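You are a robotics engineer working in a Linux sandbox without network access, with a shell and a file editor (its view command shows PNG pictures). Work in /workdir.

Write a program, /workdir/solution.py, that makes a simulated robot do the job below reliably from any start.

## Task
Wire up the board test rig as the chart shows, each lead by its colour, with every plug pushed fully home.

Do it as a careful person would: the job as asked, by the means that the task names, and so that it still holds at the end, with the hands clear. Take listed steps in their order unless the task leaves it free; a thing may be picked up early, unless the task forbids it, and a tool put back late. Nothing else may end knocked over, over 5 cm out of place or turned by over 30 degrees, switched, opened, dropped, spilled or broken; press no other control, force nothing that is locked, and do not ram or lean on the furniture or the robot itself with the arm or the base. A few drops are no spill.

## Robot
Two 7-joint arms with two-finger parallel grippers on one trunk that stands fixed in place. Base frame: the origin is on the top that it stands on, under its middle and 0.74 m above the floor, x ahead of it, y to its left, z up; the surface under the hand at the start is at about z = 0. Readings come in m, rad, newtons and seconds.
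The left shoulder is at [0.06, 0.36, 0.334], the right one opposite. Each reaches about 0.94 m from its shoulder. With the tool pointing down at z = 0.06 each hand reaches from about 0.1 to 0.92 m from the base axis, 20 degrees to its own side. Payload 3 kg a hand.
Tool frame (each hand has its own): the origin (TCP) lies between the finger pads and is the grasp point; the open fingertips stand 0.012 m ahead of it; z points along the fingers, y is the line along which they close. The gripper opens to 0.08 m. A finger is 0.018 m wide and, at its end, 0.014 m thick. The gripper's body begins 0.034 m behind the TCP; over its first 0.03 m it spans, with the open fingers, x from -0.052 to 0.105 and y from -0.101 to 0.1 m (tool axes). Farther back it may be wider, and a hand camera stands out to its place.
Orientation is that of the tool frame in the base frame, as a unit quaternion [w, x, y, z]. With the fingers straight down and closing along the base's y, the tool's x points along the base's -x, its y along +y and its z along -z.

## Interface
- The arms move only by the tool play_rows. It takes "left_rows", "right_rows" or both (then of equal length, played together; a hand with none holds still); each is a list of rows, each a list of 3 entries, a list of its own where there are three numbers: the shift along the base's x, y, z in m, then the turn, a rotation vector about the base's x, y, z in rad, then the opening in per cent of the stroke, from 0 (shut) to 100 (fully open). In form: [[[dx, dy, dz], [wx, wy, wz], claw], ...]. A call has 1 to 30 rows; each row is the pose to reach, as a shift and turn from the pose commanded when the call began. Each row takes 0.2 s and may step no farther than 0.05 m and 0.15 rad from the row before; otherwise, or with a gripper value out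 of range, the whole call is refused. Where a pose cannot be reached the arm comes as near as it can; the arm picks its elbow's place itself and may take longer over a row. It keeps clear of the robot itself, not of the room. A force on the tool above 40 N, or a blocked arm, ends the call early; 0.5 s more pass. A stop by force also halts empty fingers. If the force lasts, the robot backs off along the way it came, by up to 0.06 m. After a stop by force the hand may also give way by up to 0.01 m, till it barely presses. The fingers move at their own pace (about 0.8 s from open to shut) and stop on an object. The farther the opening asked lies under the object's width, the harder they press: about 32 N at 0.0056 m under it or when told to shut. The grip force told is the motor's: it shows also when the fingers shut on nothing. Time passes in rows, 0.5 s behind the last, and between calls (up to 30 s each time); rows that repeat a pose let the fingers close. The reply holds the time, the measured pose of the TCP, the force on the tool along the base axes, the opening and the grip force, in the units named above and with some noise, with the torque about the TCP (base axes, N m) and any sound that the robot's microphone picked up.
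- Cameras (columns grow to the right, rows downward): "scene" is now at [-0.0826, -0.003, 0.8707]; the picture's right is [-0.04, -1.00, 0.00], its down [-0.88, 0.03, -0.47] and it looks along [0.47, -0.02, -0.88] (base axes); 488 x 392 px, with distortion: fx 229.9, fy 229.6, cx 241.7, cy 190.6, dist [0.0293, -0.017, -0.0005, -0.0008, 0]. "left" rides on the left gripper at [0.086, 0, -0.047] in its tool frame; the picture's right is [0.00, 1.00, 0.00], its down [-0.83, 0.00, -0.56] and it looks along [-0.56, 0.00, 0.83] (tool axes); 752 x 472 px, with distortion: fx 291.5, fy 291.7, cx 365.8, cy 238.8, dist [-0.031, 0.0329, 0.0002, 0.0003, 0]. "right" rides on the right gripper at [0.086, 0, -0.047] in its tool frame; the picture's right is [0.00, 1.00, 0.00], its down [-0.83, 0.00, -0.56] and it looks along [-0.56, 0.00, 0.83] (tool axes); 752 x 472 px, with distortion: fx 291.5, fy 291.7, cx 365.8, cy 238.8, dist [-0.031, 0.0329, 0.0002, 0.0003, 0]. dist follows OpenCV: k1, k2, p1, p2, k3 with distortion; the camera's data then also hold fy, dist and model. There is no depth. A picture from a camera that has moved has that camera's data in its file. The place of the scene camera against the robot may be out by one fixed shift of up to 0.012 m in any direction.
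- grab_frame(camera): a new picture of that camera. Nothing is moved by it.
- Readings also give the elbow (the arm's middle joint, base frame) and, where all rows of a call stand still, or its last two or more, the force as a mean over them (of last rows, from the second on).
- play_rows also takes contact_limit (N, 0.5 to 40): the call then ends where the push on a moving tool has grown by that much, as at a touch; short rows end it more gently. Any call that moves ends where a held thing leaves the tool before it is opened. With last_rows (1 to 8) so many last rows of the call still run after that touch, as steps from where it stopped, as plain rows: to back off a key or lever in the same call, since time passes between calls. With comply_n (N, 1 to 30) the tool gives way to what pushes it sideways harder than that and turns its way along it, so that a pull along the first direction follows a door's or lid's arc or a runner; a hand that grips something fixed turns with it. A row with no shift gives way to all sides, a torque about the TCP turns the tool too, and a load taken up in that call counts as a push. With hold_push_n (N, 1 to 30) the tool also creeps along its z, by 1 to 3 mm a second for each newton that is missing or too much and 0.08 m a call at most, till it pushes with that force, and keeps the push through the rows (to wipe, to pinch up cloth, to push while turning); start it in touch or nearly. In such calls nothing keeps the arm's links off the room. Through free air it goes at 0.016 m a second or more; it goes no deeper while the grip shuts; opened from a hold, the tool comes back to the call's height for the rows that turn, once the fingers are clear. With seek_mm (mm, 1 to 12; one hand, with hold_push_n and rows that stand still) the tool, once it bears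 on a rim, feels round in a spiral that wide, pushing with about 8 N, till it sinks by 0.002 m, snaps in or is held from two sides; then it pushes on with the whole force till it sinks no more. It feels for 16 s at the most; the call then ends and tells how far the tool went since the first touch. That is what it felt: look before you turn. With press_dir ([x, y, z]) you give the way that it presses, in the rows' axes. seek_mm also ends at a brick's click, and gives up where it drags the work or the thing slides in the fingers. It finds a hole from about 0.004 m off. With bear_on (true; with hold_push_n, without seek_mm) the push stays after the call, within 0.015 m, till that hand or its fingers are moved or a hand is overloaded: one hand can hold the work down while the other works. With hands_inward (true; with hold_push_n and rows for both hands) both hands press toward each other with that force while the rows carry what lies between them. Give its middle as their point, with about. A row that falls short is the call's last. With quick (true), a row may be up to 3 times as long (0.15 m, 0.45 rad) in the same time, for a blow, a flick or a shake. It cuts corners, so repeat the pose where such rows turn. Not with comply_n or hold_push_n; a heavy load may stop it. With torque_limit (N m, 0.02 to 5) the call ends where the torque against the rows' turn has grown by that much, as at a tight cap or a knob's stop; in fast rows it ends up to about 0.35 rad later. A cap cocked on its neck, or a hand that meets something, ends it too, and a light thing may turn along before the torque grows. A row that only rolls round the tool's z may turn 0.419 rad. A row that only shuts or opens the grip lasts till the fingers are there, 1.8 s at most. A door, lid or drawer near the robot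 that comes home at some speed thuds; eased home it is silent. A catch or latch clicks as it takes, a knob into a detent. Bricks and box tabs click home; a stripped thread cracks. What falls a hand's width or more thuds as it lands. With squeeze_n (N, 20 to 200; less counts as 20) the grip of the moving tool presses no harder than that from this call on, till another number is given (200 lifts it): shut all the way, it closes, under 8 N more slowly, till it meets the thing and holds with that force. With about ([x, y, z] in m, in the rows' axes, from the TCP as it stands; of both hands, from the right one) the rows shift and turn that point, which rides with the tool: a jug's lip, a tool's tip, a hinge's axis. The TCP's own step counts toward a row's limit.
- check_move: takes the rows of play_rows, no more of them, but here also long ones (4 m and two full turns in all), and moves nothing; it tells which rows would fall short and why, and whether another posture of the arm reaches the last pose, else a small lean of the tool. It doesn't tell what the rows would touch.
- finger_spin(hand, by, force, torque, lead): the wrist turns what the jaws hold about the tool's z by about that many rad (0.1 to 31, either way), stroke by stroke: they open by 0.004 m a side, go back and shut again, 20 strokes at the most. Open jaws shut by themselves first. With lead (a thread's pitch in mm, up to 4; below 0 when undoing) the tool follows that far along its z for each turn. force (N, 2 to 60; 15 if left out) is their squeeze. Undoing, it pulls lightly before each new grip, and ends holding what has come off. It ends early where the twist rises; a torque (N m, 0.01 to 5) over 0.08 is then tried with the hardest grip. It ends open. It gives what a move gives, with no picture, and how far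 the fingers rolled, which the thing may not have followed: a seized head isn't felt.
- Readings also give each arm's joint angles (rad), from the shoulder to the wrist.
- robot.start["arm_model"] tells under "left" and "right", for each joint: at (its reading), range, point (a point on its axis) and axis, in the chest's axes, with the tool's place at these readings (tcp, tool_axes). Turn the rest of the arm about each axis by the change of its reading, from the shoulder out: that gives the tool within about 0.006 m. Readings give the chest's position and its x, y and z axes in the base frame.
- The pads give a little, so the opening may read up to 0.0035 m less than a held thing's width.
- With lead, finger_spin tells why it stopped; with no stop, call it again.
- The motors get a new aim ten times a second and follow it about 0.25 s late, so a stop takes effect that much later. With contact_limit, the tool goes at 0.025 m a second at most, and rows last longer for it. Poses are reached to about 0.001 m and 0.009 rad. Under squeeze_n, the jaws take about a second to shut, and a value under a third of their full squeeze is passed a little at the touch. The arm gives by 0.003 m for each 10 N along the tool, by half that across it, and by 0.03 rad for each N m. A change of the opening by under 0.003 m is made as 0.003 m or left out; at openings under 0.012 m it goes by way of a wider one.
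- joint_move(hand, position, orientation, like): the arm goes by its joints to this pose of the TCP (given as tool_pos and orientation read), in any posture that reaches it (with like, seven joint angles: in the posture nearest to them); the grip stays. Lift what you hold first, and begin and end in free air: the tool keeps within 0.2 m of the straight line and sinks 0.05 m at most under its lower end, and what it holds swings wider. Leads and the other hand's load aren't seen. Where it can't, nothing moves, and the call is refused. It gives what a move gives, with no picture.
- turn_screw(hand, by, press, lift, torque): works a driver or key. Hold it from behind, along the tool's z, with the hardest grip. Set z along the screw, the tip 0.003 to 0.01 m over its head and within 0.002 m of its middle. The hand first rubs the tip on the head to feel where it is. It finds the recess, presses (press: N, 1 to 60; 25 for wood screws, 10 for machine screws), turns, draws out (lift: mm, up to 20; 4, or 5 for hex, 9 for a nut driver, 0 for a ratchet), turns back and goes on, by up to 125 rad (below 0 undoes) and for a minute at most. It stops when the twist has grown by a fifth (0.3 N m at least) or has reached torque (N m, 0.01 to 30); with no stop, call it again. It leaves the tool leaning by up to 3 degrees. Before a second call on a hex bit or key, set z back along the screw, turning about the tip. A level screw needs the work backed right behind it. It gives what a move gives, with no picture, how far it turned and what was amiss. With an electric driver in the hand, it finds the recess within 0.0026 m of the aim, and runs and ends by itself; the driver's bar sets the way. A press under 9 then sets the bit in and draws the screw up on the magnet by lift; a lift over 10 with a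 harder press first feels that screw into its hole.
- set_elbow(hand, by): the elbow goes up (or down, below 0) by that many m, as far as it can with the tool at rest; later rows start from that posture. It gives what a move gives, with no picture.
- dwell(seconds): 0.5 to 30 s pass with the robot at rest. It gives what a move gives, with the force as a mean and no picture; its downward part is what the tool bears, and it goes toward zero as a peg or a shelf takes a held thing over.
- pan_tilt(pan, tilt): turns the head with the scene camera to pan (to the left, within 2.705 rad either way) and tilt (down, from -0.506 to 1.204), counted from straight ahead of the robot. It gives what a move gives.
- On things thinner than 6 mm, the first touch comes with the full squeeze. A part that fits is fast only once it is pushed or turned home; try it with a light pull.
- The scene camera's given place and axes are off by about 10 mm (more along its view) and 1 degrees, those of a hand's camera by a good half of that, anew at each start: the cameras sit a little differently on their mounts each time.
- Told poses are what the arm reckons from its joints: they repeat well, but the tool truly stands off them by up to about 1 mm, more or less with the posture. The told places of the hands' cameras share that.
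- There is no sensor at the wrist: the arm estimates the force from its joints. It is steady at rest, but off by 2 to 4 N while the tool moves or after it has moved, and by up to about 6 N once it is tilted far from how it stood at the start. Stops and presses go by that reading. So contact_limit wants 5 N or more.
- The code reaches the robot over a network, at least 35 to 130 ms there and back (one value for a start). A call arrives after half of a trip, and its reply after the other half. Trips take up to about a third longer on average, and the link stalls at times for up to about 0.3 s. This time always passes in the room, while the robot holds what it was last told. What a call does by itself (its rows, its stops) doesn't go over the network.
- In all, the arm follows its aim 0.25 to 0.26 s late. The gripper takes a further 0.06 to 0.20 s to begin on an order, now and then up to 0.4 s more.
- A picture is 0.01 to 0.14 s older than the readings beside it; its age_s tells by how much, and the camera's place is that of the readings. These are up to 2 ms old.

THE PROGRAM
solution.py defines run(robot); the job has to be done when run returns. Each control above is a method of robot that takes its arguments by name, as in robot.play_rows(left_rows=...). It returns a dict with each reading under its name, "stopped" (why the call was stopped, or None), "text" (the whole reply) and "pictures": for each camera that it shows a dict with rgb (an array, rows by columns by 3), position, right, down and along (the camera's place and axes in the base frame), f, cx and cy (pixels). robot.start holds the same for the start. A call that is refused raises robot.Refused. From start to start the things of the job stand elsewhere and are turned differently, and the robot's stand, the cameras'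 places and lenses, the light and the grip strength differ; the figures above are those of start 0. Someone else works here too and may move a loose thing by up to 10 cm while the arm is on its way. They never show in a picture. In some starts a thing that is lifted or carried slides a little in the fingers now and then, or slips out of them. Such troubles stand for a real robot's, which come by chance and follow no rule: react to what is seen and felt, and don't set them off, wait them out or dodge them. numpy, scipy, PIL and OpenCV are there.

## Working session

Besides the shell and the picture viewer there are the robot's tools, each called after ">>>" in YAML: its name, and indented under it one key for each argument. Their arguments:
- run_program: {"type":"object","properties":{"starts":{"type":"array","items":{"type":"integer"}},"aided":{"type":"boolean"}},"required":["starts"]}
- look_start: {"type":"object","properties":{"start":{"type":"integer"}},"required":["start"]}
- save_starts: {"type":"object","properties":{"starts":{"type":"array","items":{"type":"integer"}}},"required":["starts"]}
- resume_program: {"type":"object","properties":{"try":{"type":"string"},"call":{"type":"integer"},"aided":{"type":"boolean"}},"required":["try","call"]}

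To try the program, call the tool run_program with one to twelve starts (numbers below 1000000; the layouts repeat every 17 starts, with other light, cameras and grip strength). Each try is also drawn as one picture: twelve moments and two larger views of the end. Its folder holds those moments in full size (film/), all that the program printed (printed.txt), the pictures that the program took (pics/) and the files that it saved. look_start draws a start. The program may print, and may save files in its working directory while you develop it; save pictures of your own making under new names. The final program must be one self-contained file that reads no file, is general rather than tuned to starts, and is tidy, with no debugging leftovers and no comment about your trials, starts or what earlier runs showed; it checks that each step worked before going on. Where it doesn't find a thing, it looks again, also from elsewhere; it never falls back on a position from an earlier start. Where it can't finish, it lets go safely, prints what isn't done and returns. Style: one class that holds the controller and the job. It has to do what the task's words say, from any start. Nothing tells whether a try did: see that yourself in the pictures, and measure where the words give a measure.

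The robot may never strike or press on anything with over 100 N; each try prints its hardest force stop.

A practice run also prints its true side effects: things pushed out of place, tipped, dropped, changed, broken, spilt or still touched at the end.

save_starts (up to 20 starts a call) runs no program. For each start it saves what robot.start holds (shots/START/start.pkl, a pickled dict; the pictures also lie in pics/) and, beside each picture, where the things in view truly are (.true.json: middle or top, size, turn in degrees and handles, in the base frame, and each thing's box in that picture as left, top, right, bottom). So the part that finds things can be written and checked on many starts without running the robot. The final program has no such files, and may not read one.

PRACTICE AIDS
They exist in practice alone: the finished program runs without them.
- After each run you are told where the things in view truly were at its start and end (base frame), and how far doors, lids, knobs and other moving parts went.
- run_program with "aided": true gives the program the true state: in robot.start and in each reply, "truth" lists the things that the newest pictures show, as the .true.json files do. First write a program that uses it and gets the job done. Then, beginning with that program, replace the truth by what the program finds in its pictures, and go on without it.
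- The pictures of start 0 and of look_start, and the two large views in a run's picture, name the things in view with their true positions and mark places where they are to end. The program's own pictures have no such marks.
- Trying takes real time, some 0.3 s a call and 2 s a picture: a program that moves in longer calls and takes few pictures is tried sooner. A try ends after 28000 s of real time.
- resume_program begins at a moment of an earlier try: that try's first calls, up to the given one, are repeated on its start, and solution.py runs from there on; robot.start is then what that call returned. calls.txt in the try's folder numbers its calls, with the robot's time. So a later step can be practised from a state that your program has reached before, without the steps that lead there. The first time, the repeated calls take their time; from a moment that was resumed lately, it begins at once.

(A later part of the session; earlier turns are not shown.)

```bash
cd /workdir; cat src/h_job.py
```

```text
# ---------------------------------------------------------------- the controller and the job

class RigWirer:
    """One hand works at a time while the other waits aside. A step that fails raises RuntimeError."""

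    def __init__(self, robot):
        self.robot = robot
        self.state = robot.start
        self.hand = None
        self.arms, self.nominal, self.opening, self.mount_error, self.rigs = {}, {}, {}, {}, {}
        for hand in HANDS:
            self.arms[hand] = arm_model(robot.start["arm_model"][hand], np.array(robot.start["chest position"]))
            self.nominal[hand] = compose(invert(self.pose(hand)), told_pose(robot.start["pictures"][hand]))
            self.opening[hand] = robot.start[hand + "_finger_gap"]
            self.mount_error[hand] = np.zeros(6)
        self.wiring = {}
        self.plugged = {}
        self.loose = {colour: [] for colour in PLUGS}
        self.missed = []
        self.held = None

    # ------------------------------------------------------------ readings and motion

    @property
    def arm(self):
        return self.arms[self.hand]

    @property
    def rig(self):
        return self.rigs[self.hand]

    @property
    def gap(self):
        return self.state[self.hand + "_finger_gap"]

    @property
    def force(self):
        return np.array(self.state.get(self.hand + "_mean force", self.state[self.hand + "_force"]))

    @property
    def angles(self):
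        return np.array(self.state[self.hand + "_joint angles"])

    def pose(self, hand=None):
        hand = hand or self.hand
        rotation = Rotation.from_quat(np.roll(self.state[hand + "_orientation"], -1))
        return np.array(self.state[hand + "_tool_pos"]), rotation.as_matrix()

    def look(self):
        picture = self.robot.grab_frame(camera=self.hand)["pictures"][self.hand]
        return make_view(picture, self.nominal[self.hand], self.mount_error[self.hand])

    def play(self, shift=(0, 0, 0), swing=(0, 0, 0), step=0.02, hold=0, **limits):
        """Shifts and turns the tool evenly. With limits, tells whether one of them stopped the motion."""
        count = int(np.clip(np.ceil(max(np.linalg.norm(shift) / step, np.linalg.norm(swing) / 0.1)), 1, 30 - hold))
        claw = float(np.clip(100 * self.opening[self.hand] / STROKE, 0, 100))
        rows = [[[float(v) * k / count for v in shift], [float(v) * k / count for v in swing], claw]
                for k in [*range(1, count + 1), *[count] * hold]]
        self.state = self.robot.play_rows(**{self.hand + "_rows": rows}, **limits)
        if self.state["stopped"] and not limits:
            raise RuntimeError(self.state["stopped"])
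        return bool(self.state["stopped"])

    def move(self, goal, **options):
        """A short straight move. With limits, tells whether one of them stopped it."""
        position, rotation = self.pose()
        stopped = self.play(goal[0] - position, turn_between(rotation, goal[1]), **options)
        if not stopped and np.linalg.norm(self.pose()[0] - goal[0]) > 0.008:
            raise RuntimeError("the arm fell short of its goal")
        return stopped

    def set_fingers(self, opening):
        if abs(opening - self.opening[self.hand]) > 0.001:
            self.opening[self.hand] = opening
            self.play(hold=2)

    def travel(self, *goals, tolerance=0.015, onward=None):
        """A long move near the straight lines through some poses, in postures that keep the elbow in and up.

        With a lead in the hand it is slow, and ends as soon as the cable pulls.
        """
        path = plan_path(self.arm, self.angles, [self.pose(), *goals], onward, tolerance)
        if path is None:
            raise RuntimeError("the way is out of the arm's reach")
        for (position, rotation), like in path:
            if self.held:
                here = self.pose()
                if self.play(position - here[0], turn_between(here[1], rotation), step=0.01, contact_limit=10):
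                    raise RuntimeError("the lead is caught or has left the fingers")
                actual, planned = strain(self.arm, np.array([self.angles, like]))
                if actual < planned + 6 and np.linalg.norm(self.pose()[0] - position) < 0.005:
                    continue
            quaternion = np.roll(Rotation.from_matrix(rotation).as_quat(), 1)
            try:
                self.state = self.robot.joint_move(hand=self.hand, position=position.tolist(),
                                                   orientation=quaternion.tolist(), like=like.tolist())
            except self.robot.Refused:
                self.move((position, rotation))
            if self.state["stopped"]:
                raise RuntimeError(self.state["stopped"])

    def rise(self, height=CLEAR_HEIGHT):
        """Takes the hand straight up, and frees the open fingers of a cable that holds them back."""
        for _ in range(4):
            up = height - self.pose()[0][2]
            if up < 0.01 or not self.play([0, 0, up], step=0.006, contact_limit=10) or self.opening[self.hand] == 0:
                return
            self.shed_cable()

    def shed_cable(self):
        """A cable hangs on the ledge of a pad: the fingers open wide and give way to the side it pulls to."""
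        position, rotation = self.pose()
        side = rotation[:, 1] * np.sign(self.force @ rotation[:, 1])
        self.play([0, 0, np.clip(0.065 - position[2], -0.02, 0)])
        self.opening[self.hand] = 0.07
        self.play(0.04 * side, step=0.008, contact_limit=10)

    def park(self):
        self.rise()
        self.travel((PARK * [1, -inward(self.arm), 1], fingers_down(0, 0.8)), tolerance=0.05)

    def use(self, hand):
        if hand != self.hand:
            self.park()
            self.hand = hand
            self.travel((np.array([0.42, -0.2 * inward(self.arms[hand]), 0.35]), fingers_down()), tolerance=0.05)

    # ------------------------------------------------------------ finding the rig

    def find_rig(self):
        """Parks the hands, spots the rig with the head and measures it with each hand's camera."""
        for self.hand in HANDS:
            self.set_fingers(0.0)
            self.park()
        pan, tilt = self.state["head pan, tilt"]
        for turn_by, lift_by in ((0, 0), (0, 0.15), (0.3, 0.1), (-0.3, 0.1)):
            if turn_by or lift_by:
                self.state = self.robot.pan_tilt(pan=pan + turn_by, tilt=tilt - lift_by)
            guess = spot_rig(make_view(self.robot.grab_frame(camera="scene")["pictures"]["scene"]))
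            if guess:
                break
        else:
            raise RuntimeError("the rig was not found")
        for hand in HANDS:
            self.use(hand)
            guess = self.measure_rig(guess)
            self.look_down(place(guess, [-0.17, -0.2 * inward(self.arms[hand]), 0]), 0.24)

    def measure_rig(self, guess):
        """Pictures of the sockets from several sides give the rig's pose and how the camera sits."""
        side = 1 if self.hand == "left" else -1
        for extra in (0.0, 0.03, -0.03):
            pictures, rig = [], None
            for back, aside, height, yaw, tilt in ((0.10, 0.10, 0.15, 0.0, 0.5), (0.09, 0.02, 0.10, 0.3, 0.4),
                                                   (0.09, 0.14, 0.10, -0.3, 0.4), (0.07, 0.06, 0.07, 0.0, 0.2)):
                self.travel((place(rig or guess, [-back, side * aside + extra, height]),
                             fingers_down(side * yaw, tilt)), tolerance=0.025)
                pictures.append(self.robot.grab_frame(camera=self.hand)["pictures"][self.hand])
                rig = rig or match_sockets(make_view(pictures[-1]), guess)
                if rig is None:
                    break
            self.rise()
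            result = rig and adjust(pictures, self.nominal[self.hand], rig)
            if result:
                self.rigs[self.hand], self.mount_error[self.hand] = result
                return self.rig
        raise RuntimeError("the sockets were not found")

    # ------------------------------------------------------------ finding the plugs

    def free_sockets(self, colour):
        return [name for name in self.wiring[colour] if name not in self.plugged]

    def look_down(self, point, height=0.15):
        """Maps the bench from above a point and notes the loose plugs that show."""
        if point[1] * inward(self.arm) > 0.2 and len(self.rigs) == 2:
            self.use("left" if point[1] > 0 else "right")
        x, y, _ = within(self.rig, point)
        self.rise()
        self.travel((place(self.rig, [min(x, -0.09) + 0.065, y, height]), self.rig[1] @ fingers_down(0, -0.35)))
        bench = bench_map(self.look(), self.rig, self.plugged)
        bench.leads, bench.plugs = map_leads(bench, self.rig, self.plugged), {}
        for colour in self.wiring:
            count = len(self.free_sockets(colour))
            found = bench.plugs[colour] = find_plugs(bench, self.rig, colour)[:count] if count else []
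            for plug in found:
                survey_plug(plug, bench.leads)
            unseen = [old for old in self.loose[colour] if (height > 0.2 or not on_map(bench, old.middle))
                      and all(np.linalg.norm(old.middle - plug.middle) > 0.03 for plug in found)]
            self.loose[colour] = (found + unseen)[:count]
        return bench

    def locate(self, colour):
        """A bench map from right above a lead's loose plugs; searches the bench if they are not where last seen."""
        search = [(-0.17, y, 0.24) for y in (0.25, -0.25)] + [(-0.1, y, 0.15) for y in np.arange(-0.3, 0.41, 0.14)]
        search += [(-0.26, y, 0.24) for y in (0.35, 0.12, -0.12, -0.35)]
        for looks in range(22):
            if self.loose[colour]:
                points = [plug.middle for plug in self.loose[colour]]
                point = np.mean(points, 0) if np.ptp(points, axis=0).max() < 0.09 else points[0]
                del self.loose[colour][0]
                bench = self.look_down(point)
                if any(np.linalg.norm(plug.middle - point) < 0.06 or looks > 2 for plug in bench.plugs[colour]):
                    return bench
            elif search:
                x, y, height = search.pop(0)
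                self.look_down(place(self.rig, [x, y, 0]), height)
        raise LookupError("no loose plug was found")

    # ------------------------------------------------------------ handling a plug

    def check_hold(self, shape):
        if not -0.0028 < self.gap - 2 * shape.half_width < 0.0008:
            raise RuntimeError("the plug is not between the fingers")

    def take(self, plug, grasp, bench):
        """Shuts the fingers on a plug or its cable, after a second look from close by.

        Among hanging cables the fingers come down shut and push them aside, so that none gets between them.
        """
        tool = grasp.tool
        self.missed.append(tool[0])
        self.travel((np.r_[tool[0][:2], CLEAR_HEIGHT], tool[1]), onward=tool)
        self.opening[self.hand] = 0.0 if grasp.hanging > 4 else grasp.opening
        self.move(shifted(tool, [0, 0, 0.046]), hold=1)
        if grasp.on_body:
            pose, fits = fit_plug(self.look(), grey_near(bench, plug.middle), plug.colour, plug.pose,
                                  [0.002, 0.003, 0.001, 0.05, 0.03, 0.06], 10.0)
            if fits.sum() > 20 and fits.mean() > 0.4:
                tool = grasp_pose(pose, grasp)
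            elif grasp.hanging + grasp.lying == 0:
                raise RuntimeError("the plug is no longer where it was seen")
        above = shifted(tool, [0, 0, 0.0145 - grasp.height])
        if self.opening[self.hand] == 0:
            start = shifted(above, sweep_start(self.rig, self.plugged, plug, tool))
            self.move(shifted(start, [0, 0, 0.032]), hold=1)
            self.move(start, step=0.005, contact_limit=8)
            self.move(above, step=0.005, contact_limit=8)
            self.set_fingers(grasp.opening)
        else:
            self.move(shifted(above, [0, 0, 0.006]))
        self.move(tool, step=0.003, contact_limit=7)
        if np.linalg.norm(self.pose()[0] - tool[0]) > 0.0065 - grasp.height / 2:
            raise RuntimeError("something lies under the hand")
        self.set_fingers(0.0)
        if grasp.on_body:
            self.check_hold(plug.shape)
        elif not EMPTY_GAP < self.gap < 0.008:
            raise RuntimeError("the cable is not between the fingers")
        self.missed.pop()

    def draw_back(self, grasp):
        """Brings the held plug far enough from the rig to pass up between the plugs that are in."""
        room = within(self.rig, self.pose()[0])[0] + min(0.08 + grasp.behind, 0.14)
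        if room > 0.002:
            self.play(-room * self.rig[1][:, 0] + [0, 0, 0.002], step=0.005, contact_limit=25)

    def lift(self, plug, grasp):
        """Draws a plug out from under the cables that cross it and lifts it."""
        x, y, _ = within(plug.pose, plug.hanging).T
        crossing = x[(np.abs(y) < 0.008) & (x > -0.02 - 2 * grasp.behind) & (x < plug.shape.pin + 0.003)]
        if len(crossing) > 10:
            self.play(-min(plug.shape.pin + 0.006 - np.median(crossing), 0.045) * grasp.ahead + [0, 0, 0.003],
                      step=0.005, contact_limit=8)
        self.draw_back(grasp)
        self.rise(CARRY_HEIGHT)

    def lay_out(self, step):
        """Lifts a whole lead till it hangs free of all others, and lands its far plug on a clear spot."""
        y = inward(self.arm) * np.clip(inward(self.arm) * self.pose()[0][1], -0.3, 0.1)
        apex = np.array([self.rig[0][0] - 0.12, y, HANG_HEIGHT - step.grasp.behind]), fingers_down(0, -0.2)
        path = landing_path(self.arm, self.rig, step.landing, step.grasp)
        self.travel(apex, onward=path[0], tolerance=0.025)
        self.travel(*path, onward=(step.landing + [0.02, 0, CARRY_HEIGHT], fingers_down(0, step.grasp.tilt)))
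        self.loose[step.plug.colour] = [step.plug, SimpleNamespace(middle=step.landing, crowding=step.plug.crowding)]

    def lay_down(self, step):
        """Lays the held plug on a clear place, trailing it so that it lies straight."""
        plug, grasp = step.plug, step.grasp
        other_end = SOCKETS[step.names[1]] if step.landing is None else within(self.rig, step.landing)[1]
        spots = clear_spots(self.rig, step.overview, plug.colour, SOCKETS[step.names[0]], other_end)
        pose = laying_pose(self.arm, self.rig, spots, grasp)
        trail = np.array([0 if grasp.on_body else min(grasp.behind, 0.04), 0, 0])
        self.travel((np.r_[(pose[0] + trail)[:2], CARRY_HEIGHT], pose[1]), onward=pose)
        self.move(shifted(pose, trail + [0, 0, 0.04]))
        self.move(pose, step=0.005, contact_limit=7)
        plug.middle = pose[0] + [grasp.behind, 0, 0]
        self.release()

    def release(self):
        self.held = None
        self.set_fingers(max(self.gap + 0.009, 0.015))
        self.rise()

    def let_go(self):
        """After a step that failed: lays down whatever is held and takes the hand up out of the way."""
        if self.held and self.gap > EMPTY_GAP:
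            try:
                self.draw_back(self.held.grasp)
                self.rise(CARRY_HEIGHT)
                self.lay_down(self.held)
            except RuntimeError as trouble:
                print(f"The plug is put down on the spot: {trouble}")
        if self.opening[self.hand] == 0 and self.gap > EMPTY_GAP:
            self.play([0, 0, min(0.018 - self.pose()[0][2], 0)], step=0.005, contact_limit=8)
            self.release()
        self.held = None
        self.rise()

    def carry_out(self, step):
        """Takes a plug and, if the grasp is fit for that, plugs it in; else lays it down in a better place."""
        plug, grasp = step.plug, step.grasp
        self.take(plug, grasp, step.bench)
        self.held, hold = step, hold_on(self.pose(), plug, grasp)
        self.lift(plug, grasp)
        if step.landing is not None:
            self.lay_out(step)
        if not step.plugging:
            return self.lay_down(step)
        self.check_hold(plug.shape)
        self.push_home(plug, self.aim(plug, step.names[0], hold), hold)
        self.plugged[step.names[0]], self.held = plug.colour, None
        self.loose[plug.colour] = [other for other in self.loose[plug.colour] if other is not plug]
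        self.leave_socket(plug.shape)

    def leave_socket(self, shape):
        self.set_fingers(2 * shape.half_width + 0.009)
        self.play(self.rig[1] @ [-0.012, 0, 0.03], step=0.012)
        self.rise()

    def aim(self, plug, name, hold):
        """Carries the plug to its socket and looks past it; gives the socket's pose as the camera sees it."""
        socket = socket_point(self.rig, name), self.rig[1]
        side = np.sign(within(socket, self.pose()[0])[1]) or 1.0

        def tool_at(back, aside, up):
            return compose(socket, compose((np.array([-plug.shape.pin - back, aside, up]), np.eye(3)), invert(hold)))

        self.travel(tool_at(0.035, 0.018 * side, 0.045), onward=tool_at(-plug.shape.pin, 0, 0))
        for aside in (0.018, -0.018, 0.0):
            self.move(tool_at(0.012, aside * side, 0.028), hold=1)
            self.check_hold(plug.shape)
            offset = socket_offset(self.look(), self.rig, name, self.plugged)
            if offset is not None:
                return shifted(socket, offset)
        return socket

    def push_home(self, plug, socket, hold):
        """Feeds the pin into the socket gently, then pushes till the plug snaps home."""
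        axis, pin = socket[1][:, 0], plug.shape.pin

        def depth():
            return within(socket, place(self.pose(), hold[0]))[0] + pin

        start = compose(shifted(socket, -(pin + 0.005) * axis), invert(hold))
        self.move(shifted(start, [0, 0, 0.024] - 0.004 * axis))
        self.move(shifted(start, -0.002 * axis), step=0.008)
        self.move(start, hold=2)
        self.check_hold(plug.shape)
        rest = self.force
        self.play(0.0105 * axis, step=0.0012, hold=2, contact_limit=12)
        if depth() < 0.0025:
            self.play(-0.003 * axis, hold=1)
            self.play(hold=3, hold_push_n=12, seek_mm=4, press_dir=axis.tolist())
            if depth() < 0.0025:
                raise RuntimeError("the pin does not enter the socket")
        while "snap" not in str(self.state.get("heard")):
            push = (rest - self.force) @ axis
            if push > 33 or depth() > pin + 0.006:
                raise RuntimeError("the plug does not snap home")
            self.play(np.clip(pin - depth() + 0.001, 0.0015, (37 - push) / 3300) * axis, step=0.0012, hold=2)

    # ------------------------------------------------------------ the job

    def next_step(self, colour):
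        """Looks at a lead and chooses which hand takes which of its plugs, how, and for which socket.

        A lead with both ends loose is laid out anew. The held plug then goes to the socket on the
        hand's inward side, because the wrist turns far enough only that way.
        """
        middle = np.mean([SOCKETS[name] for name in self.wiring[colour]])
        overview = self.look_down(place(self.rig, [-0.16, middle, 0]), 0.24)
        bench = self.locate(colour)
        for plugging in (True, False):
            steps = []
            for plug, hand in itertools.product(bench.plugs[colour], HANDS):
                arm, rig = self.arms[hand], self.rigs[hand]
                names = sorted(self.wiring[colour], key=lambda name: (name in self.plugged, -inward(arm) * SOCKETS[name]))
                scene = arm, rig, self.plugged, self.missed, plug
                cost, grasp = plugging_grasp(*scene, names[0]) if plugging else fetching_grasp(*scene)
                extra, landing = 0, None
                if grasp and names[1] not in self.plugged:
                    extra, landing = landing_spot(arm, rig, overview, colour, names, grasp)
                if grasp and extra < np.inf:
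                    steps.append(SimpleNamespace(
                        cost=cost + extra - 2 * plug.clarity + 0.7 * (hand != self.hand), hand=hand, plug=plug, grasp=grasp,
                        names=names, plugging=plugging, landing=landing, bench=bench, overview=overview))
            if steps:
                return min(steps, key=lambda step: step.cost)
        raise LookupError("a plug lies where no hand can take it")

    def connect(self, colour):
        attempts, self.missed = 0, []
        while self.free_sockets(colour) and attempts < 6:
            count = len(self.plugged)
            try:
                step = self.next_step(colour)
                self.use(step.hand)
                self.carry_out(step)
            except LookupError as trouble:
                print(f"{colour} lead: {trouble}")
                return
            except RuntimeError as trouble:
                print(f"{colour} lead: {trouble}")
                self.let_go()
            attempts = 0 if len(self.plugged) > count else attempts + 1

    def run(self):
        self.wiring = CHART
        self.find_rig()
        for _ in range(2):
            colours = [colour for colour in self.wiring if self.free_sockets(colour)]
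            while colours:
                colour, *colours = best_order(self.rig, self.wiring, self.loose, colours)
                self.connect(colour)
        self.park()
        for colour in self.wiring:
            for name in self.free_sockets(colour):
                print(f"Not done: the {colour} lead is not in the socket {name}.")


def run(robot):
    RigWirer(robot).run()
```

```bash
cd /workdir; cat src/d_cam.py src/e_sock.py src/f_plug.py
```

```text
# ---------------------------------------------------------------- cameras

def told_pose(picture):
    axes = np.array([picture["right"], picture["down"], picture["along"]], float).T
    return np.array(picture["position"], float), Rotation.from_matrix(axes).as_matrix()


def make_view(picture, nominal=(np.zeros(3), np.eye(3)), error=np.zeros(6)):
    """A picture with the poses of its camera and of the tool that carries it at nominal, off by error."""
    told = told_pose(picture)
    lens = np.array([[picture["f"], 0, picture["cx"]], [0, picture["fy"], picture["cy"]], [0, 0, 1]])
    return SimpleNamespace(rgb=picture["rgb"], lens=lens, dist=np.array(picture["dist"], float),
                           pose=compose(told, (error[:3], turn(error[3:]))), tool=compose(told, invert(nominal)))


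def project(view, points):
    local = within(view.pose, points)
    x, y = np.moveaxis(np.clip(local[..., :2] / np.maximum(local[..., 2:], 1e-4), -3, 3), -1, 0)
    k1, k2, p1, p2, k3 = view.dist
    r2 = np.minimum(x * x + y * y, 3.0)
    gain = 1 + r2 * (k1 + r2 * (k2 + r2 * k3))
    u = x * gain + 2 * p1 * x * y + p2 * (r2 + 2 * x * x)
    v = y * gain + 2 * p2 * x * y + p1 * (r2 + 2 * y * y)
    return np.stack([u, v], -1) * np.diag(view.lens)[:2] + view.lens[:2, 2]


def in_picture(view, pixels, margin=2):
    return ((pixels > margin) & (pixels < np.array(view.rgb.shape[1::-1]) - 1 - margin)).all(-1)


def sample(image, pixels, how=cv2.INTER_LINEAR):
    return cv2.remap(image, pixels.astype(np.float32), None, how, borderMode=cv2.BORDER_REPLICATE)


def plane_grid(corner, across, down, width, height):
    return corner + np.arange(width)[None, :, None] * across + np.arange(height)[:, None, None] * down


def colour_share(rgb, grey, colour, shades=False):
    """From 0 to 1, how much each pixel has a lead's colour; grey is the bench's colour in that light.

    With shades, black and white get a longer scale, on which a plug's edge shows against its shadow.
    """
    r, g, b = np.moveaxis(np.log((rgb + 4.0) / (grey + 4.0)), -1, 0)
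    if colour == "black":
        score, scale = -np.maximum(np.maximum(r, g), b), (0.2, 1.2) if shades else (0.4, 0.8)
    elif colour == "white":
        score, scale = np.minimum(np.minimum(r, g), b), (-0.3, 0.4) if shades else (0.05, 0.35)
    elif colour == "yellow":
        score, scale = np.minimum(r, g) - b, (0.35, 0.95)
    elif colour == "red":
        score, scale = r - np.maximum(g, b), (0.3, 0.9)
    elif colour == "green":
        score, scale = g - np.maximum(r, b), (0.12, 0.42)
    else:
        score, scale = b - np.maximum(r, g), (0.18, 0.56)
    return np.interp(score, scale, (0, 1)).astype(np.float32)


# ---------------------------------------------------------------- seeing the rig

def spot_rig(view):
    """The rig's rough pose from the tops of the yellow and the blue meter in a view from above, or None."""
    grid = plane_grid(np.array([0.72, 0.6, 0.1]), np.array([0, -0.004, 0]), np.array([-0.004, 0, 0]), 300, 95)
    rgb = sample(view.rgb, project(view, grid)) + 4.0
    rgb /= np.median(rgb.reshape(-1, 3), axis=0)
    r, g, b = np.moveaxis(rgb / rgb.sum(2, keepdims=True), -1, 0)
    middles = []
    for mask in (np.minimum(r, g) - b > 0.18, b - r > 0.2):
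        mask = cv2.morphologyEx(mask.astype(np.uint8), cv2.MORPH_OPEN, np.ones((7, 7), np.uint8))
        count, labels, stats, _ = cv2.connectedComponentsWithStats(mask)
        if count < 2:
            return None
        middles.append(grid[labels == 1 + stats[1:, cv2.CC_STAT_AREA].argmax()].mean(0))
    if not 0.22 < middles[0][1] - middles[1][1] < 0.40:
        return None
    return np.mean(middles, 0) - [0.058, 0.02, 0.1], np.eye(3)


def socket_likeness(image, pixel_size, blur, usb=False):
    """For each place in a square-on image, the share of its contrast that a socket's ring and hole explain."""
    size = 2 * round(0.0115 / pixel_size) + 1
    x, y = np.meshgrid(*[(np.arange(4 * size) - (4 * size - 1) / 2) * pixel_size / 4] * 2)
    radius = np.hypot(x, y)
    hole = np.maximum(np.abs(x) - 0.0073, np.abs(y) - 0.0036) if usb else radius - 0.003

    def shrunk(layer):
        layer = cv2.GaussianBlur(layer.astype(np.float32), (0, 0), 4 * blur / pixel_size,
                                 borderType=cv2.BORDER_REPLICATE)
        return cv2.resize(layer, (size, size), interpolation=cv2.INTER_AREA)

    window = (shrunk(radius) < 0.0115).astype(np.float32)
    layers = (np.ones_like(x), x, y, radius < 0.009, np.abs(hole) < 0.0003, hole < 0)
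    basis = np.linalg.qr(np.stack([(shrunk(layer) * window).ravel() for layer in layers], 1))[0]
    basis = np.ascontiguousarray(basis.T.reshape(-1, size, size), np.float32)
    explained, contrast = 0, 6 * window.sum()
    for channel in cv2.split(image.astype(np.float32) - 80):
        parts = [cv2.matchTemplate(channel, pattern, cv2.TM_CCORR) ** 2 for pattern in basis]
        contrast = contrast + cv2.matchTemplate(channel ** 2, window, cv2.TM_CCORR) - sum(parts[:3])
        explained = explained + sum(parts[3:])
    return explained / contrast


def find_socket(view, rig, name, reach):
    """Where a free socket shows on the rig's front, within reach of where it should be, or None."""
    point, pixel_size = socket_point(rig, name), 0.0004
    if not in_picture(view, project(view, point), 25):
        return None
    steps = int(reach / pixel_size)
    half = steps + round(0.0115 / pixel_size)
    across, down = -pixel_size * rig[1][:, 1], -pixel_size * rig[1][:, 2]
    grid = plane_grid(point - half * (across + down), across, down, 2 * half + 1, 2 * half + 1)
    blur = 0.75 * np.linalg.norm(point - view.pose[0]) / view.lens[0, 0]
    likeness = socket_likeness(sample(view.rgb, project(view, grid), cv2.INTER_CUBIC), pixel_size, blur, "USB" in name)
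    row, column = np.unravel_index(likeness.argmax(), likeness.shape)
    if likeness[row, column] < (0.55 if "USB" in name else 0.8) or max(abs(row - steps), abs(column - steps)) == steps:
        return None

    def peak(before, at, after):
        return 0.5 * (before - after) / (before - 2 * at + after - 1e-12)

    return (point + (column - steps + peak(*likeness[row, column - 1:column + 2])) * across
            + (row - steps + peak(*likeness[row - 1:row + 2, column])) * down)


def match_sockets(view, guess):
    """The rig's pose near a guess, from the row of sockets in one picture, or None."""
    grid = plane_grid(guess[0] + [0, 0.42, 0.088], np.array([0, -0.001, 0]), np.array([0, 0, -0.001]), 760, 90)
    likeness = socket_likeness(sample(view.rgb, project(view, grid), cv2.INTER_CUBIC), 0.001, 0.001)
    rows, columns = np.nonzero((likeness == cv2.dilate(likeness, np.ones((15, 15)))) & (likeness > 0.6))
    border = (len(grid) - len(likeness)) // 2
    rays = grid[rows + border, columns + border] - view.pose[0]
    slides = np.arange(-0.07, 0.07, 0.001)
    places = slides[:, None, None] + np.array(list(SOCKETS.values()))
    most, best = 4.5, None
    for yaw, depth in itertools.product(np.arange(-0.12, 0.121, 0.01), np.arange(-0.06, 0.061, 0.002)):
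        rig = guess[0] + [depth, 0, 0], heading(yaw)
        camera, local = within(rig, view.pose[0]), rays @ rig[1]
        hits = camera - local * camera[0] / local[:, :1]
        misses = np.abs(hits[:, 1, None] - places).min(2)
        counts = np.exp(-(misses / 0.003) ** 2) @ (np.abs(hits[:, 2] - SOCKET_HEIGHT) < 0.02)
        if counts.max() > most:
            most, best = counts.max(), (place(rig, [0, slides[counts.argmax()], 0]), rig[1])
    return best


def between_fingers(view):
    """The pixel midway between the shut fingers, from the edges between their dark pads and the metal."""
    grid = plane_grid(PAD_FRONT - [0, 0.02, 0.004], np.array([0, 1e-4, 0]), np.array([0, 0, 5e-4]), 401, 17)
    slope = np.gradient(np.log(sample(view.rgb, project(view, place(view.tool, grid)), cv2.INTER_CUBIC).mean((0, 2)) + 4))
    slope = cv2.GaussianBlur(slope[None], (0, 0), 2)[0]
    middles, halves = np.meshgrid(np.arange(150, 251), np.arange(68, 100))
    best = (np.maximum(slope[middles + halves], 0) * np.maximum(-slope[middles - halves], 0)).argmax()
    return project(view, place(view.tool, grid[8, middles.flat[best]]))


def adjust(pictures, nominal, rig):
    """The rig's pose and the camera's error on its mount, from several pictures of the sockets, or None."""
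    def unpack(values):
        return (np.r_[values[:2], 0], heading(values[2])), [make_view(p, nominal, values[3:]) for p in pictures]

    values = np.r_[rig[0][:2], yaw_of(rig[1]), np.zeros(6)]
    for reach in (0.012, 0.006, 0.004):
        rig, views = unpack(values)
        found = [(k, name, find_socket(view, rig, name, reach)) for k, view in enumerate(views) for name in SOCKETS]
        found = [(k, name, project(views[k], point)) for k, name, point in found if point is not None]
        if len({k for k, _, _ in found}) < 2 or len(found) < 8:
            return None
        middle = between_fingers(views[0])

        def residuals(trial):
            trial_rig, trial_views = unpack(trial)
            errors = [project(trial_views[k], socket_point(trial_rig, name)) - pixel for k, name, pixel in found]
            fingers = project(trial_views[0], place(trial_views[0].tool, PAD_FRONT))[0] - middle[0]
            return np.r_[np.ravel(errors), trial[3:6] / 0.02, [fingers] * (30 if reach < 0.005 else 0)]

        result = least_squares(residuals, values, loss="soft_l1", x_scale=0.01)
        values = result.x
    if len(found) < 20 or np.median(np.abs(result.fun)) > 0.6:
        return None
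    return unpack(values)[0], values[3:]


def socket_offset(view, rig, name, plugged):
    """How far a socket shows from where it should be, judged by itself and its neighbours, or None."""
    offsets, weights = [], []
    for other in SOCKETS:
        distance = abs(SOCKETS[other] - SOCKETS[name])
        point = find_socket(view, rig, other, 0.004) if distance < 0.08 and other not in plugged else None
        if point is not None:
            offsets.append(point - socket_point(rig, other))
            weights.append(1 / (0.02 + distance) ** 2)
    return np.average(offsets, 0, weights) if offsets else None


# ---------------------------------------------------------------- seeing the plugs

def body_points(shape):
    """Points on a plug's body, a box with rounded edges, in the plug's frame."""
    normals = box_points((-1, 1), (-1, 1), (-1, 1), 0.9)
    normals /= np.linalg.norm(normals, axis=1, keepdims=True)
    normals = np.vstack([normals, np.eye(3), -np.eye(3)])
    corners = box_points((EDGE_RADIUS - BODY_LENGTH, -EDGE_RADIUS),
                         np.array([-1, 1]) * (shape.half_width - EDGE_RADIUS),
                         np.array([-1, 1]) * (shape.half_height - EDGE_RADIUS), 1.0)
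    return (corners[:, None] + EDGE_RADIUS * normals).reshape(-1, 3)


def outline(view, pose, shape, count=72):
    """Points of the body's outline (plug's frame) with their outward normals in the picture."""
    points = body_points(shape)
    pixels = project(view, place(pose, points))
    hull = cv2.convexHull(pixels.astype(np.float32), returnPoints=False)[:, 0]
    hull = np.r_[hull, hull[0]]
    way = np.r_[0, np.cumsum(np.linalg.norm(np.diff(pixels[hull], axis=0), axis=1))]
    stops = np.linspace(0, way[-1], count, endpoint=False)
    points = np.column_stack([np.interp(stops, way, axis) for axis in points[hull].T])
    pixels = project(view, place(pose, points))
    normals = (np.roll(pixels, -1, 0) - np.roll(pixels, 1, 0))[:, ::-1] * [1, -1]
    normals /= np.linalg.norm(normals, axis=1, keepdims=True) + 1e-9
    boot = place(pose, [[-BODY_LENGTH, 0, 0], [-BODY_LENGTH - BOOT_LENGTH - 0.006, 0, -0.001]])
    boot_radius = 0.0038 * view.lens[0, 0] / max(within(view.pose, boot[0])[2], 0.02)
    free = (segment_distance(pixels, *project(view, boot)) > boot_radius) & in_picture(view, pixels)
    return points[free], normals[free]


def edge_drops(share, pixels, normals, span):
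    """How steeply the share falls outward at offsets of up to span pixels from each outline point."""
    offsets = np.arange(-span - 1, span + 1.01, 0.25)
    profiles = sample(share, pixels[:, None] + offsets[:, None] * normals[:, None])
    return offsets[4:-4], profiles[:, :-8] - profiles[:, 8:]


def fit_plug(view, grey, colour, pose, spread, reach):
    """Moves a plug's pose till its outline lies on the edges in a picture.

    spread is how far the pose may be off along and about the plug's axes, and reach how many
    pixels off the plug is looked for. Gives the pose and which points of the outline fit.
    """
    def moved(step):
        pivot = np.array([-BODY_LENGTH / 2, 0, 0])
        rotation = turn(step[3:] * spread[3:])
        return compose(pose, (pivot + step[:3] * spread[:3] - rotation @ pivot, rotation))

    share = colour_share(view.rgb, grey, colour, shades=True)
    step, spread = np.zeros(6), np.asarray(spread, float)
    for span in (None, 3.0, 2.0, 1.5):
        points, normals = outline(view, moved(step), PLUGS[colour])
        if len(points) < 10:
            return pose, np.zeros(1, bool)
        pixels, rows = project(view, place(moved(step), points)), np.arange(len(points))
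        offsets, drops = edge_drops(share, pixels, normals, span or reach)
        if span is None:
            shifts = box_points((-reach, reach), (-reach, reach), (0, 0), 0.5)[::2, :2]
            shifts = shifts[np.linalg.norm(shifts, axis=1) < reach]
            columns = np.round(4 * (shifts @ normals.T + reach)).astype(int)
            support = np.sqrt(np.maximum(drops - 0.04, 0))[rows, columns].sum(1)
            edges, found = pixels + shifts[support.argmax()], rows >= 0
        else:
            best = np.argmax(drops * np.exp(-0.5 * (offsets / span) ** 2), axis=1)
            weights = np.maximum(drops, 0) ** 2 * (np.abs(offsets - offsets[best, None]) < 1.3) + 1e-9
            edges = pixels + normals * (weights @ offsets / weights.sum(1))[:, None]
            found = drops[rows, best] > 0.17

        def misfit(trial):
            return np.sum((project(view, place(moved(trial), points)) - edges) * normals, axis=1)

        def residuals(trial):
            error = misfit(trial)[found] / ((span or reach) / 2.5)
            return np.r_[np.sign(error) * np.sqrt(np.log1p(error ** 2)), trial]

        step = least_squares(residuals, step, max_nfev=8).x
    return moved(step), found & (np.abs(misfit(step)) < 1.0)


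def bench_map(view, rig, plugged):
    """The bench round the camera as seen from above, 1 mm to a pixel, with the part that is in sight."""
    camera = within(rig, view.pose[0])
    reach = min(1.1 * camera[2], 0.34)
    depth = np.clip(0.16 - camera[0], 0.2, rig[0][0] - 0.13)
    grid = plane_grid(place(rig, [-0.003, camera[1] + reach, 0.007]), -0.001 * rig[1][:, 1],
                      -0.001 * rig[1][:, 0], int(2000 * reach), int(1000 * depth))
    pixels = project(view, grid)
    hidden = np.zeros(view.rgb.shape[:2], np.uint8)
    for name in plugged:
        block = box_points((-0.036, 0), (-0.009, 0.009), (-0.008, 0.008), 1.0)
        block = project(view, place((socket_point(rig, name), rig[1]), block))
        cv2.fillConvexPoly(hidden, cv2.convexHull(block.astype(np.int32)), 1)
    under_fingers = pixels[..., 1] < view.lens[1, 2] + 0.34 * view.lens[1, 1]
    shown = in_picture(view, pixels) & under_fingers
    seen = shown & (sample(hidden, pixels, cv2.INTER_NEAREST) == 0)
    shown[-1] = shown[:, 0] = shown[:, -1] = False
    rgb = sample(view.rgb, pixels)
    tint = np.median(rgb[seen], axis=0) if seen.any() else np.ones(3)
    light = np.where(seen, rgb.mean(2), tint.mean()).astype(np.uint8)
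    grey = cv2.medianBlur(light, 61)[..., None] * tint / max(tint.mean(), 1)
    inner = cv2.erode(shown.astype(np.uint8), np.ones((45, 45), np.uint8))
    return SimpleNamespace(view=view, grid=grid, rgb=rgb, seen=seen, inner=inner, grey=grey, tint=tint)


def on_map(bench, point):
    """Whether a plug at a point would show on a bench map."""
    corner = bench.grid[0, 0]
    row, column = (round((point - corner) @ (step - corner) / 1e-6) for step in (bench.grid[1, 0], bench.grid[0, 1]))
    return row < bench.inner.shape[0] and 0 <= column < bench.inner.shape[1] and bench.inner[max(row, 0), column]


def plug_pattern(shape, yaw):
    """Weights that answer with 1 to a plug on the bench map, with its body's middle in the centre."""
    down, across = np.mgrid[-34:35, -34:35] * 0.001
    ahead = -down * np.cos(yaw) - across * np.sin(yaw)
    side = np.abs(down * np.sin(yaw) - across * np.cos(yaw))
    body = (np.abs(ahead) < 0.012) & (side < shape.half_width)
    flanks = body & (side > 0.003)
    tail = (ahead < -0.016) & (ahead > -0.032) & (side < 0.002)
    around = ((np.abs(ahead + 0.004) < 0.018) & (np.abs(side - shape.half_width - 0.008) < 0.002)
              | (np.abs(ahead - 0.023) < 0.003) & (side < shape.half_width))
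    parts = ((body, 0.3), (flanks, 0.5), (tail, 0.2), (around, -0.8))
    return sum(weight * part / part.sum() for part, weight in parts).astype(np.float32)


def grey_near(bench, point):
    nearest = np.linalg.norm(bench.grid[::4, ::4] - point, axis=-1).argmin()
    return bench.grey[::4, ::4].reshape(-1, 3)[nearest]


def find_plugs(bench, rig, colour):
    """The loose plugs of one colour in a view from above, the clearest first."""
    shape = PLUGS[colour]
    share = colour_share(bench.rgb, bench.grey, colour) * bench.seen
    yaws = np.arange(36) * np.pi / 18
    answers = np.array([cv2.filter2D(share, -1, plug_pattern(shape, yaw), borderType=cv2.BORDER_CONSTANT)
                        for yaw in yaws])
    best, plugs = answers.max(0) * bench.inner, []
    for _ in range(5):
        row, column = np.unravel_index(best.argmax(), best.shape)
        score = best[row, column]
        if score < 0.45:
            break
        cv2.circle(best, (int(column), int(row)), 11, 0, -1)
        middle = np.r_[bench.grid[row, column, :2], shape.half_height]
        rotation = rig[1] @ heading(yaws[answers[:, row, column].argmax()])
        pose, fits = fit_plug(bench.view, grey_near(bench, middle), colour,
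                              (middle + rotation[:, 0] * BODY_LENGTH / 2, rotation),
                              [0.004, 0.004, 0.001, 0.02, 0.02, 0.2], 5.0)
        middle = place(pose, [-BODY_LENGTH / 2, 0, 0])
        if fits.sum() > 0.5 * max(len(fits), 50) and all(
                np.linalg.norm(middle - other.middle) > 0.011 for other in plugs):
            plugs.append(SimpleNamespace(colour=colour, shape=shape, pose=pose, middle=middle,
                                         clarity=score + fits.mean()))
    return sorted(plugs, key=lambda plug: -plug.clarity)


def lead_masks(bench):
    """Where each lead shows on the bench map; dark patches that only line another lead are its shadow."""
    masks = {}
    for colour in PLUGS:
        grey = cv2.dilate(bench.grey, np.ones((21, 21))) if colour == "white" else bench.grey
        mask = (colour_share(bench.rgb, grey, colour) > {"black": 0.55, "white": 0.4}.get(colour, 0.9)) & bench.seen
        masks[colour] = cv2.morphologyEx(mask.astype(np.uint8), cv2.MORPH_OPEN, np.ones((2, 2)))
    others = cv2.dilate(sum(masks.values()) - masks["black"], np.ones((13, 13)))
    count, labels = cv2.connectedComponents(masks["black"])
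    masks["black"] *= np.bincount(labels[others == 0], minlength=count)[labels] > 20
    return masks


def map_leads(bench, rig, plugged):
    """For each colour, the points of the bench map that its lead covers and which of them are as wide as a plug.

    A lead that is plugged in hangs above the bench near the rig, so its points are also given at that height.
    """
    camera, leads = bench.view.pose[0], {}
    for colour, mask in lead_masks(bench).items():
        wide = cv2.morphologyEx(mask, cv2.MORPH_OPEN, cv2.getStructuringElement(cv2.MORPH_ELLIPSE, (9, 9))) > 0
        points = raised = bench.grid[mask > 0]
        hangs = colour in plugged.values()
        for _ in range(2 * hangs):
            height = np.interp(-within(rig, raised)[:, 0], (0.045, 0.16), (SOCKET_HEIGHT, 0.007))
            raised = camera + (points - camera) * ((camera[2] - height) / (camera[2] - points[:, 2]))[:, None]
        done = list(plugged.values()).count(colour) == 2
        leads[colour] = SimpleNamespace(points=points, raised=raised, wide=wide[mask > 0] & (not done), hangs=hangs)
    return leads


def follow_cable(plug, points):
    """Frames 1 cm apart along a plug's axis and on along its cable, each facing the way to the plug's pin."""
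    frames = [(place(plug.pose, [-back, 0, 0]), heading(yaw_of(plug.pose[1]))) for back in (0.014, 0.024, 0.034)]
    hidden = 0
    while len(frames) < 14 and hidden < 2:
        x, y, _ = within(frames[-1], points).T
        ahead = (np.abs(np.hypot(x, y) - 0.01) < 0.002) & (np.abs(y) < -0.7 * x)
        hidden = 0 if ahead.sum() > 4 else hidden + 1
        rotation = frames[-1][1] @ heading(0 if hidden else np.median(np.arctan(y[ahead] / x[ahead])))
        frames.append((frames[-1][0] - 0.01 * rotation[:, 0], rotation))
    return frames[:len(frames) - hidden]


def survey_plug(plug, leads):
    """Notes a plug's cable and what is in the fingers' way near it: other plugs, lying and hanging cables."""
    shape, plug.cable, plug.crowding = plug.shape, follow_cable(plug, leads[plug.colour].points), {}
    bodies, lying, hanging = [], [], []
    for colour, lead in leads.items():
        x, y, _ = within(plug.pose, lead.points).T
        beside = (x > -BODY_LENGTH - BOOT_LENGTH) & (x < 0.003) & (np.abs(y) < shape.half_width + 0.003)
        own = (x > -0.002) & (x < shape.pin + 0.003) & (np.abs(y) < shape.half_width) & (colour in ("white", "black"))
        if colour == "black":
            own |= beside & (np.abs(y) > shape.half_width - 0.001)
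        if colour == plug.colour:
            own |= beside
            for (start, _), (end, _) in zip(plug.cable, plug.cable[1:]):
                own |= segment_distance(lead.points[:, :2], start[:2], end[:2]) < 0.005
        on_top = np.sum(beside & ~own & (np.abs(y) < 0.004)) > 15
        bodies.append(lead.points[~own & lead.wide])
        lying.append(lead.raised[~own & (lead.raised[:, 2] < 0.022)])
        hanging.append(lead.raised[~own & (lead.hangs or on_top)])
        near = ~own & (np.abs(x + GRIP_BACK) < 0.016) & (np.abs(y) < 0.026)
        plug.crowding[colour] = min(near.sum() / 100, 0.6) + min(np.sum(near & lead.wide) / 30, 1.5) + on_top
    plug.bodies, plug.lying, plug.hanging = np.vstack(bodies), np.vstack(lying), np.vstack(hanging)


def area_within(points, frame, xs, half_width):
    """How many square millimetres the points of a bench map cover in a strip along a frame's x axis."""
    x, y, _ = within(frame, points).T
    return int(np.sum((x > xs[0]) & (x < xs[1]) & (np.abs(y) < half_width)))
```

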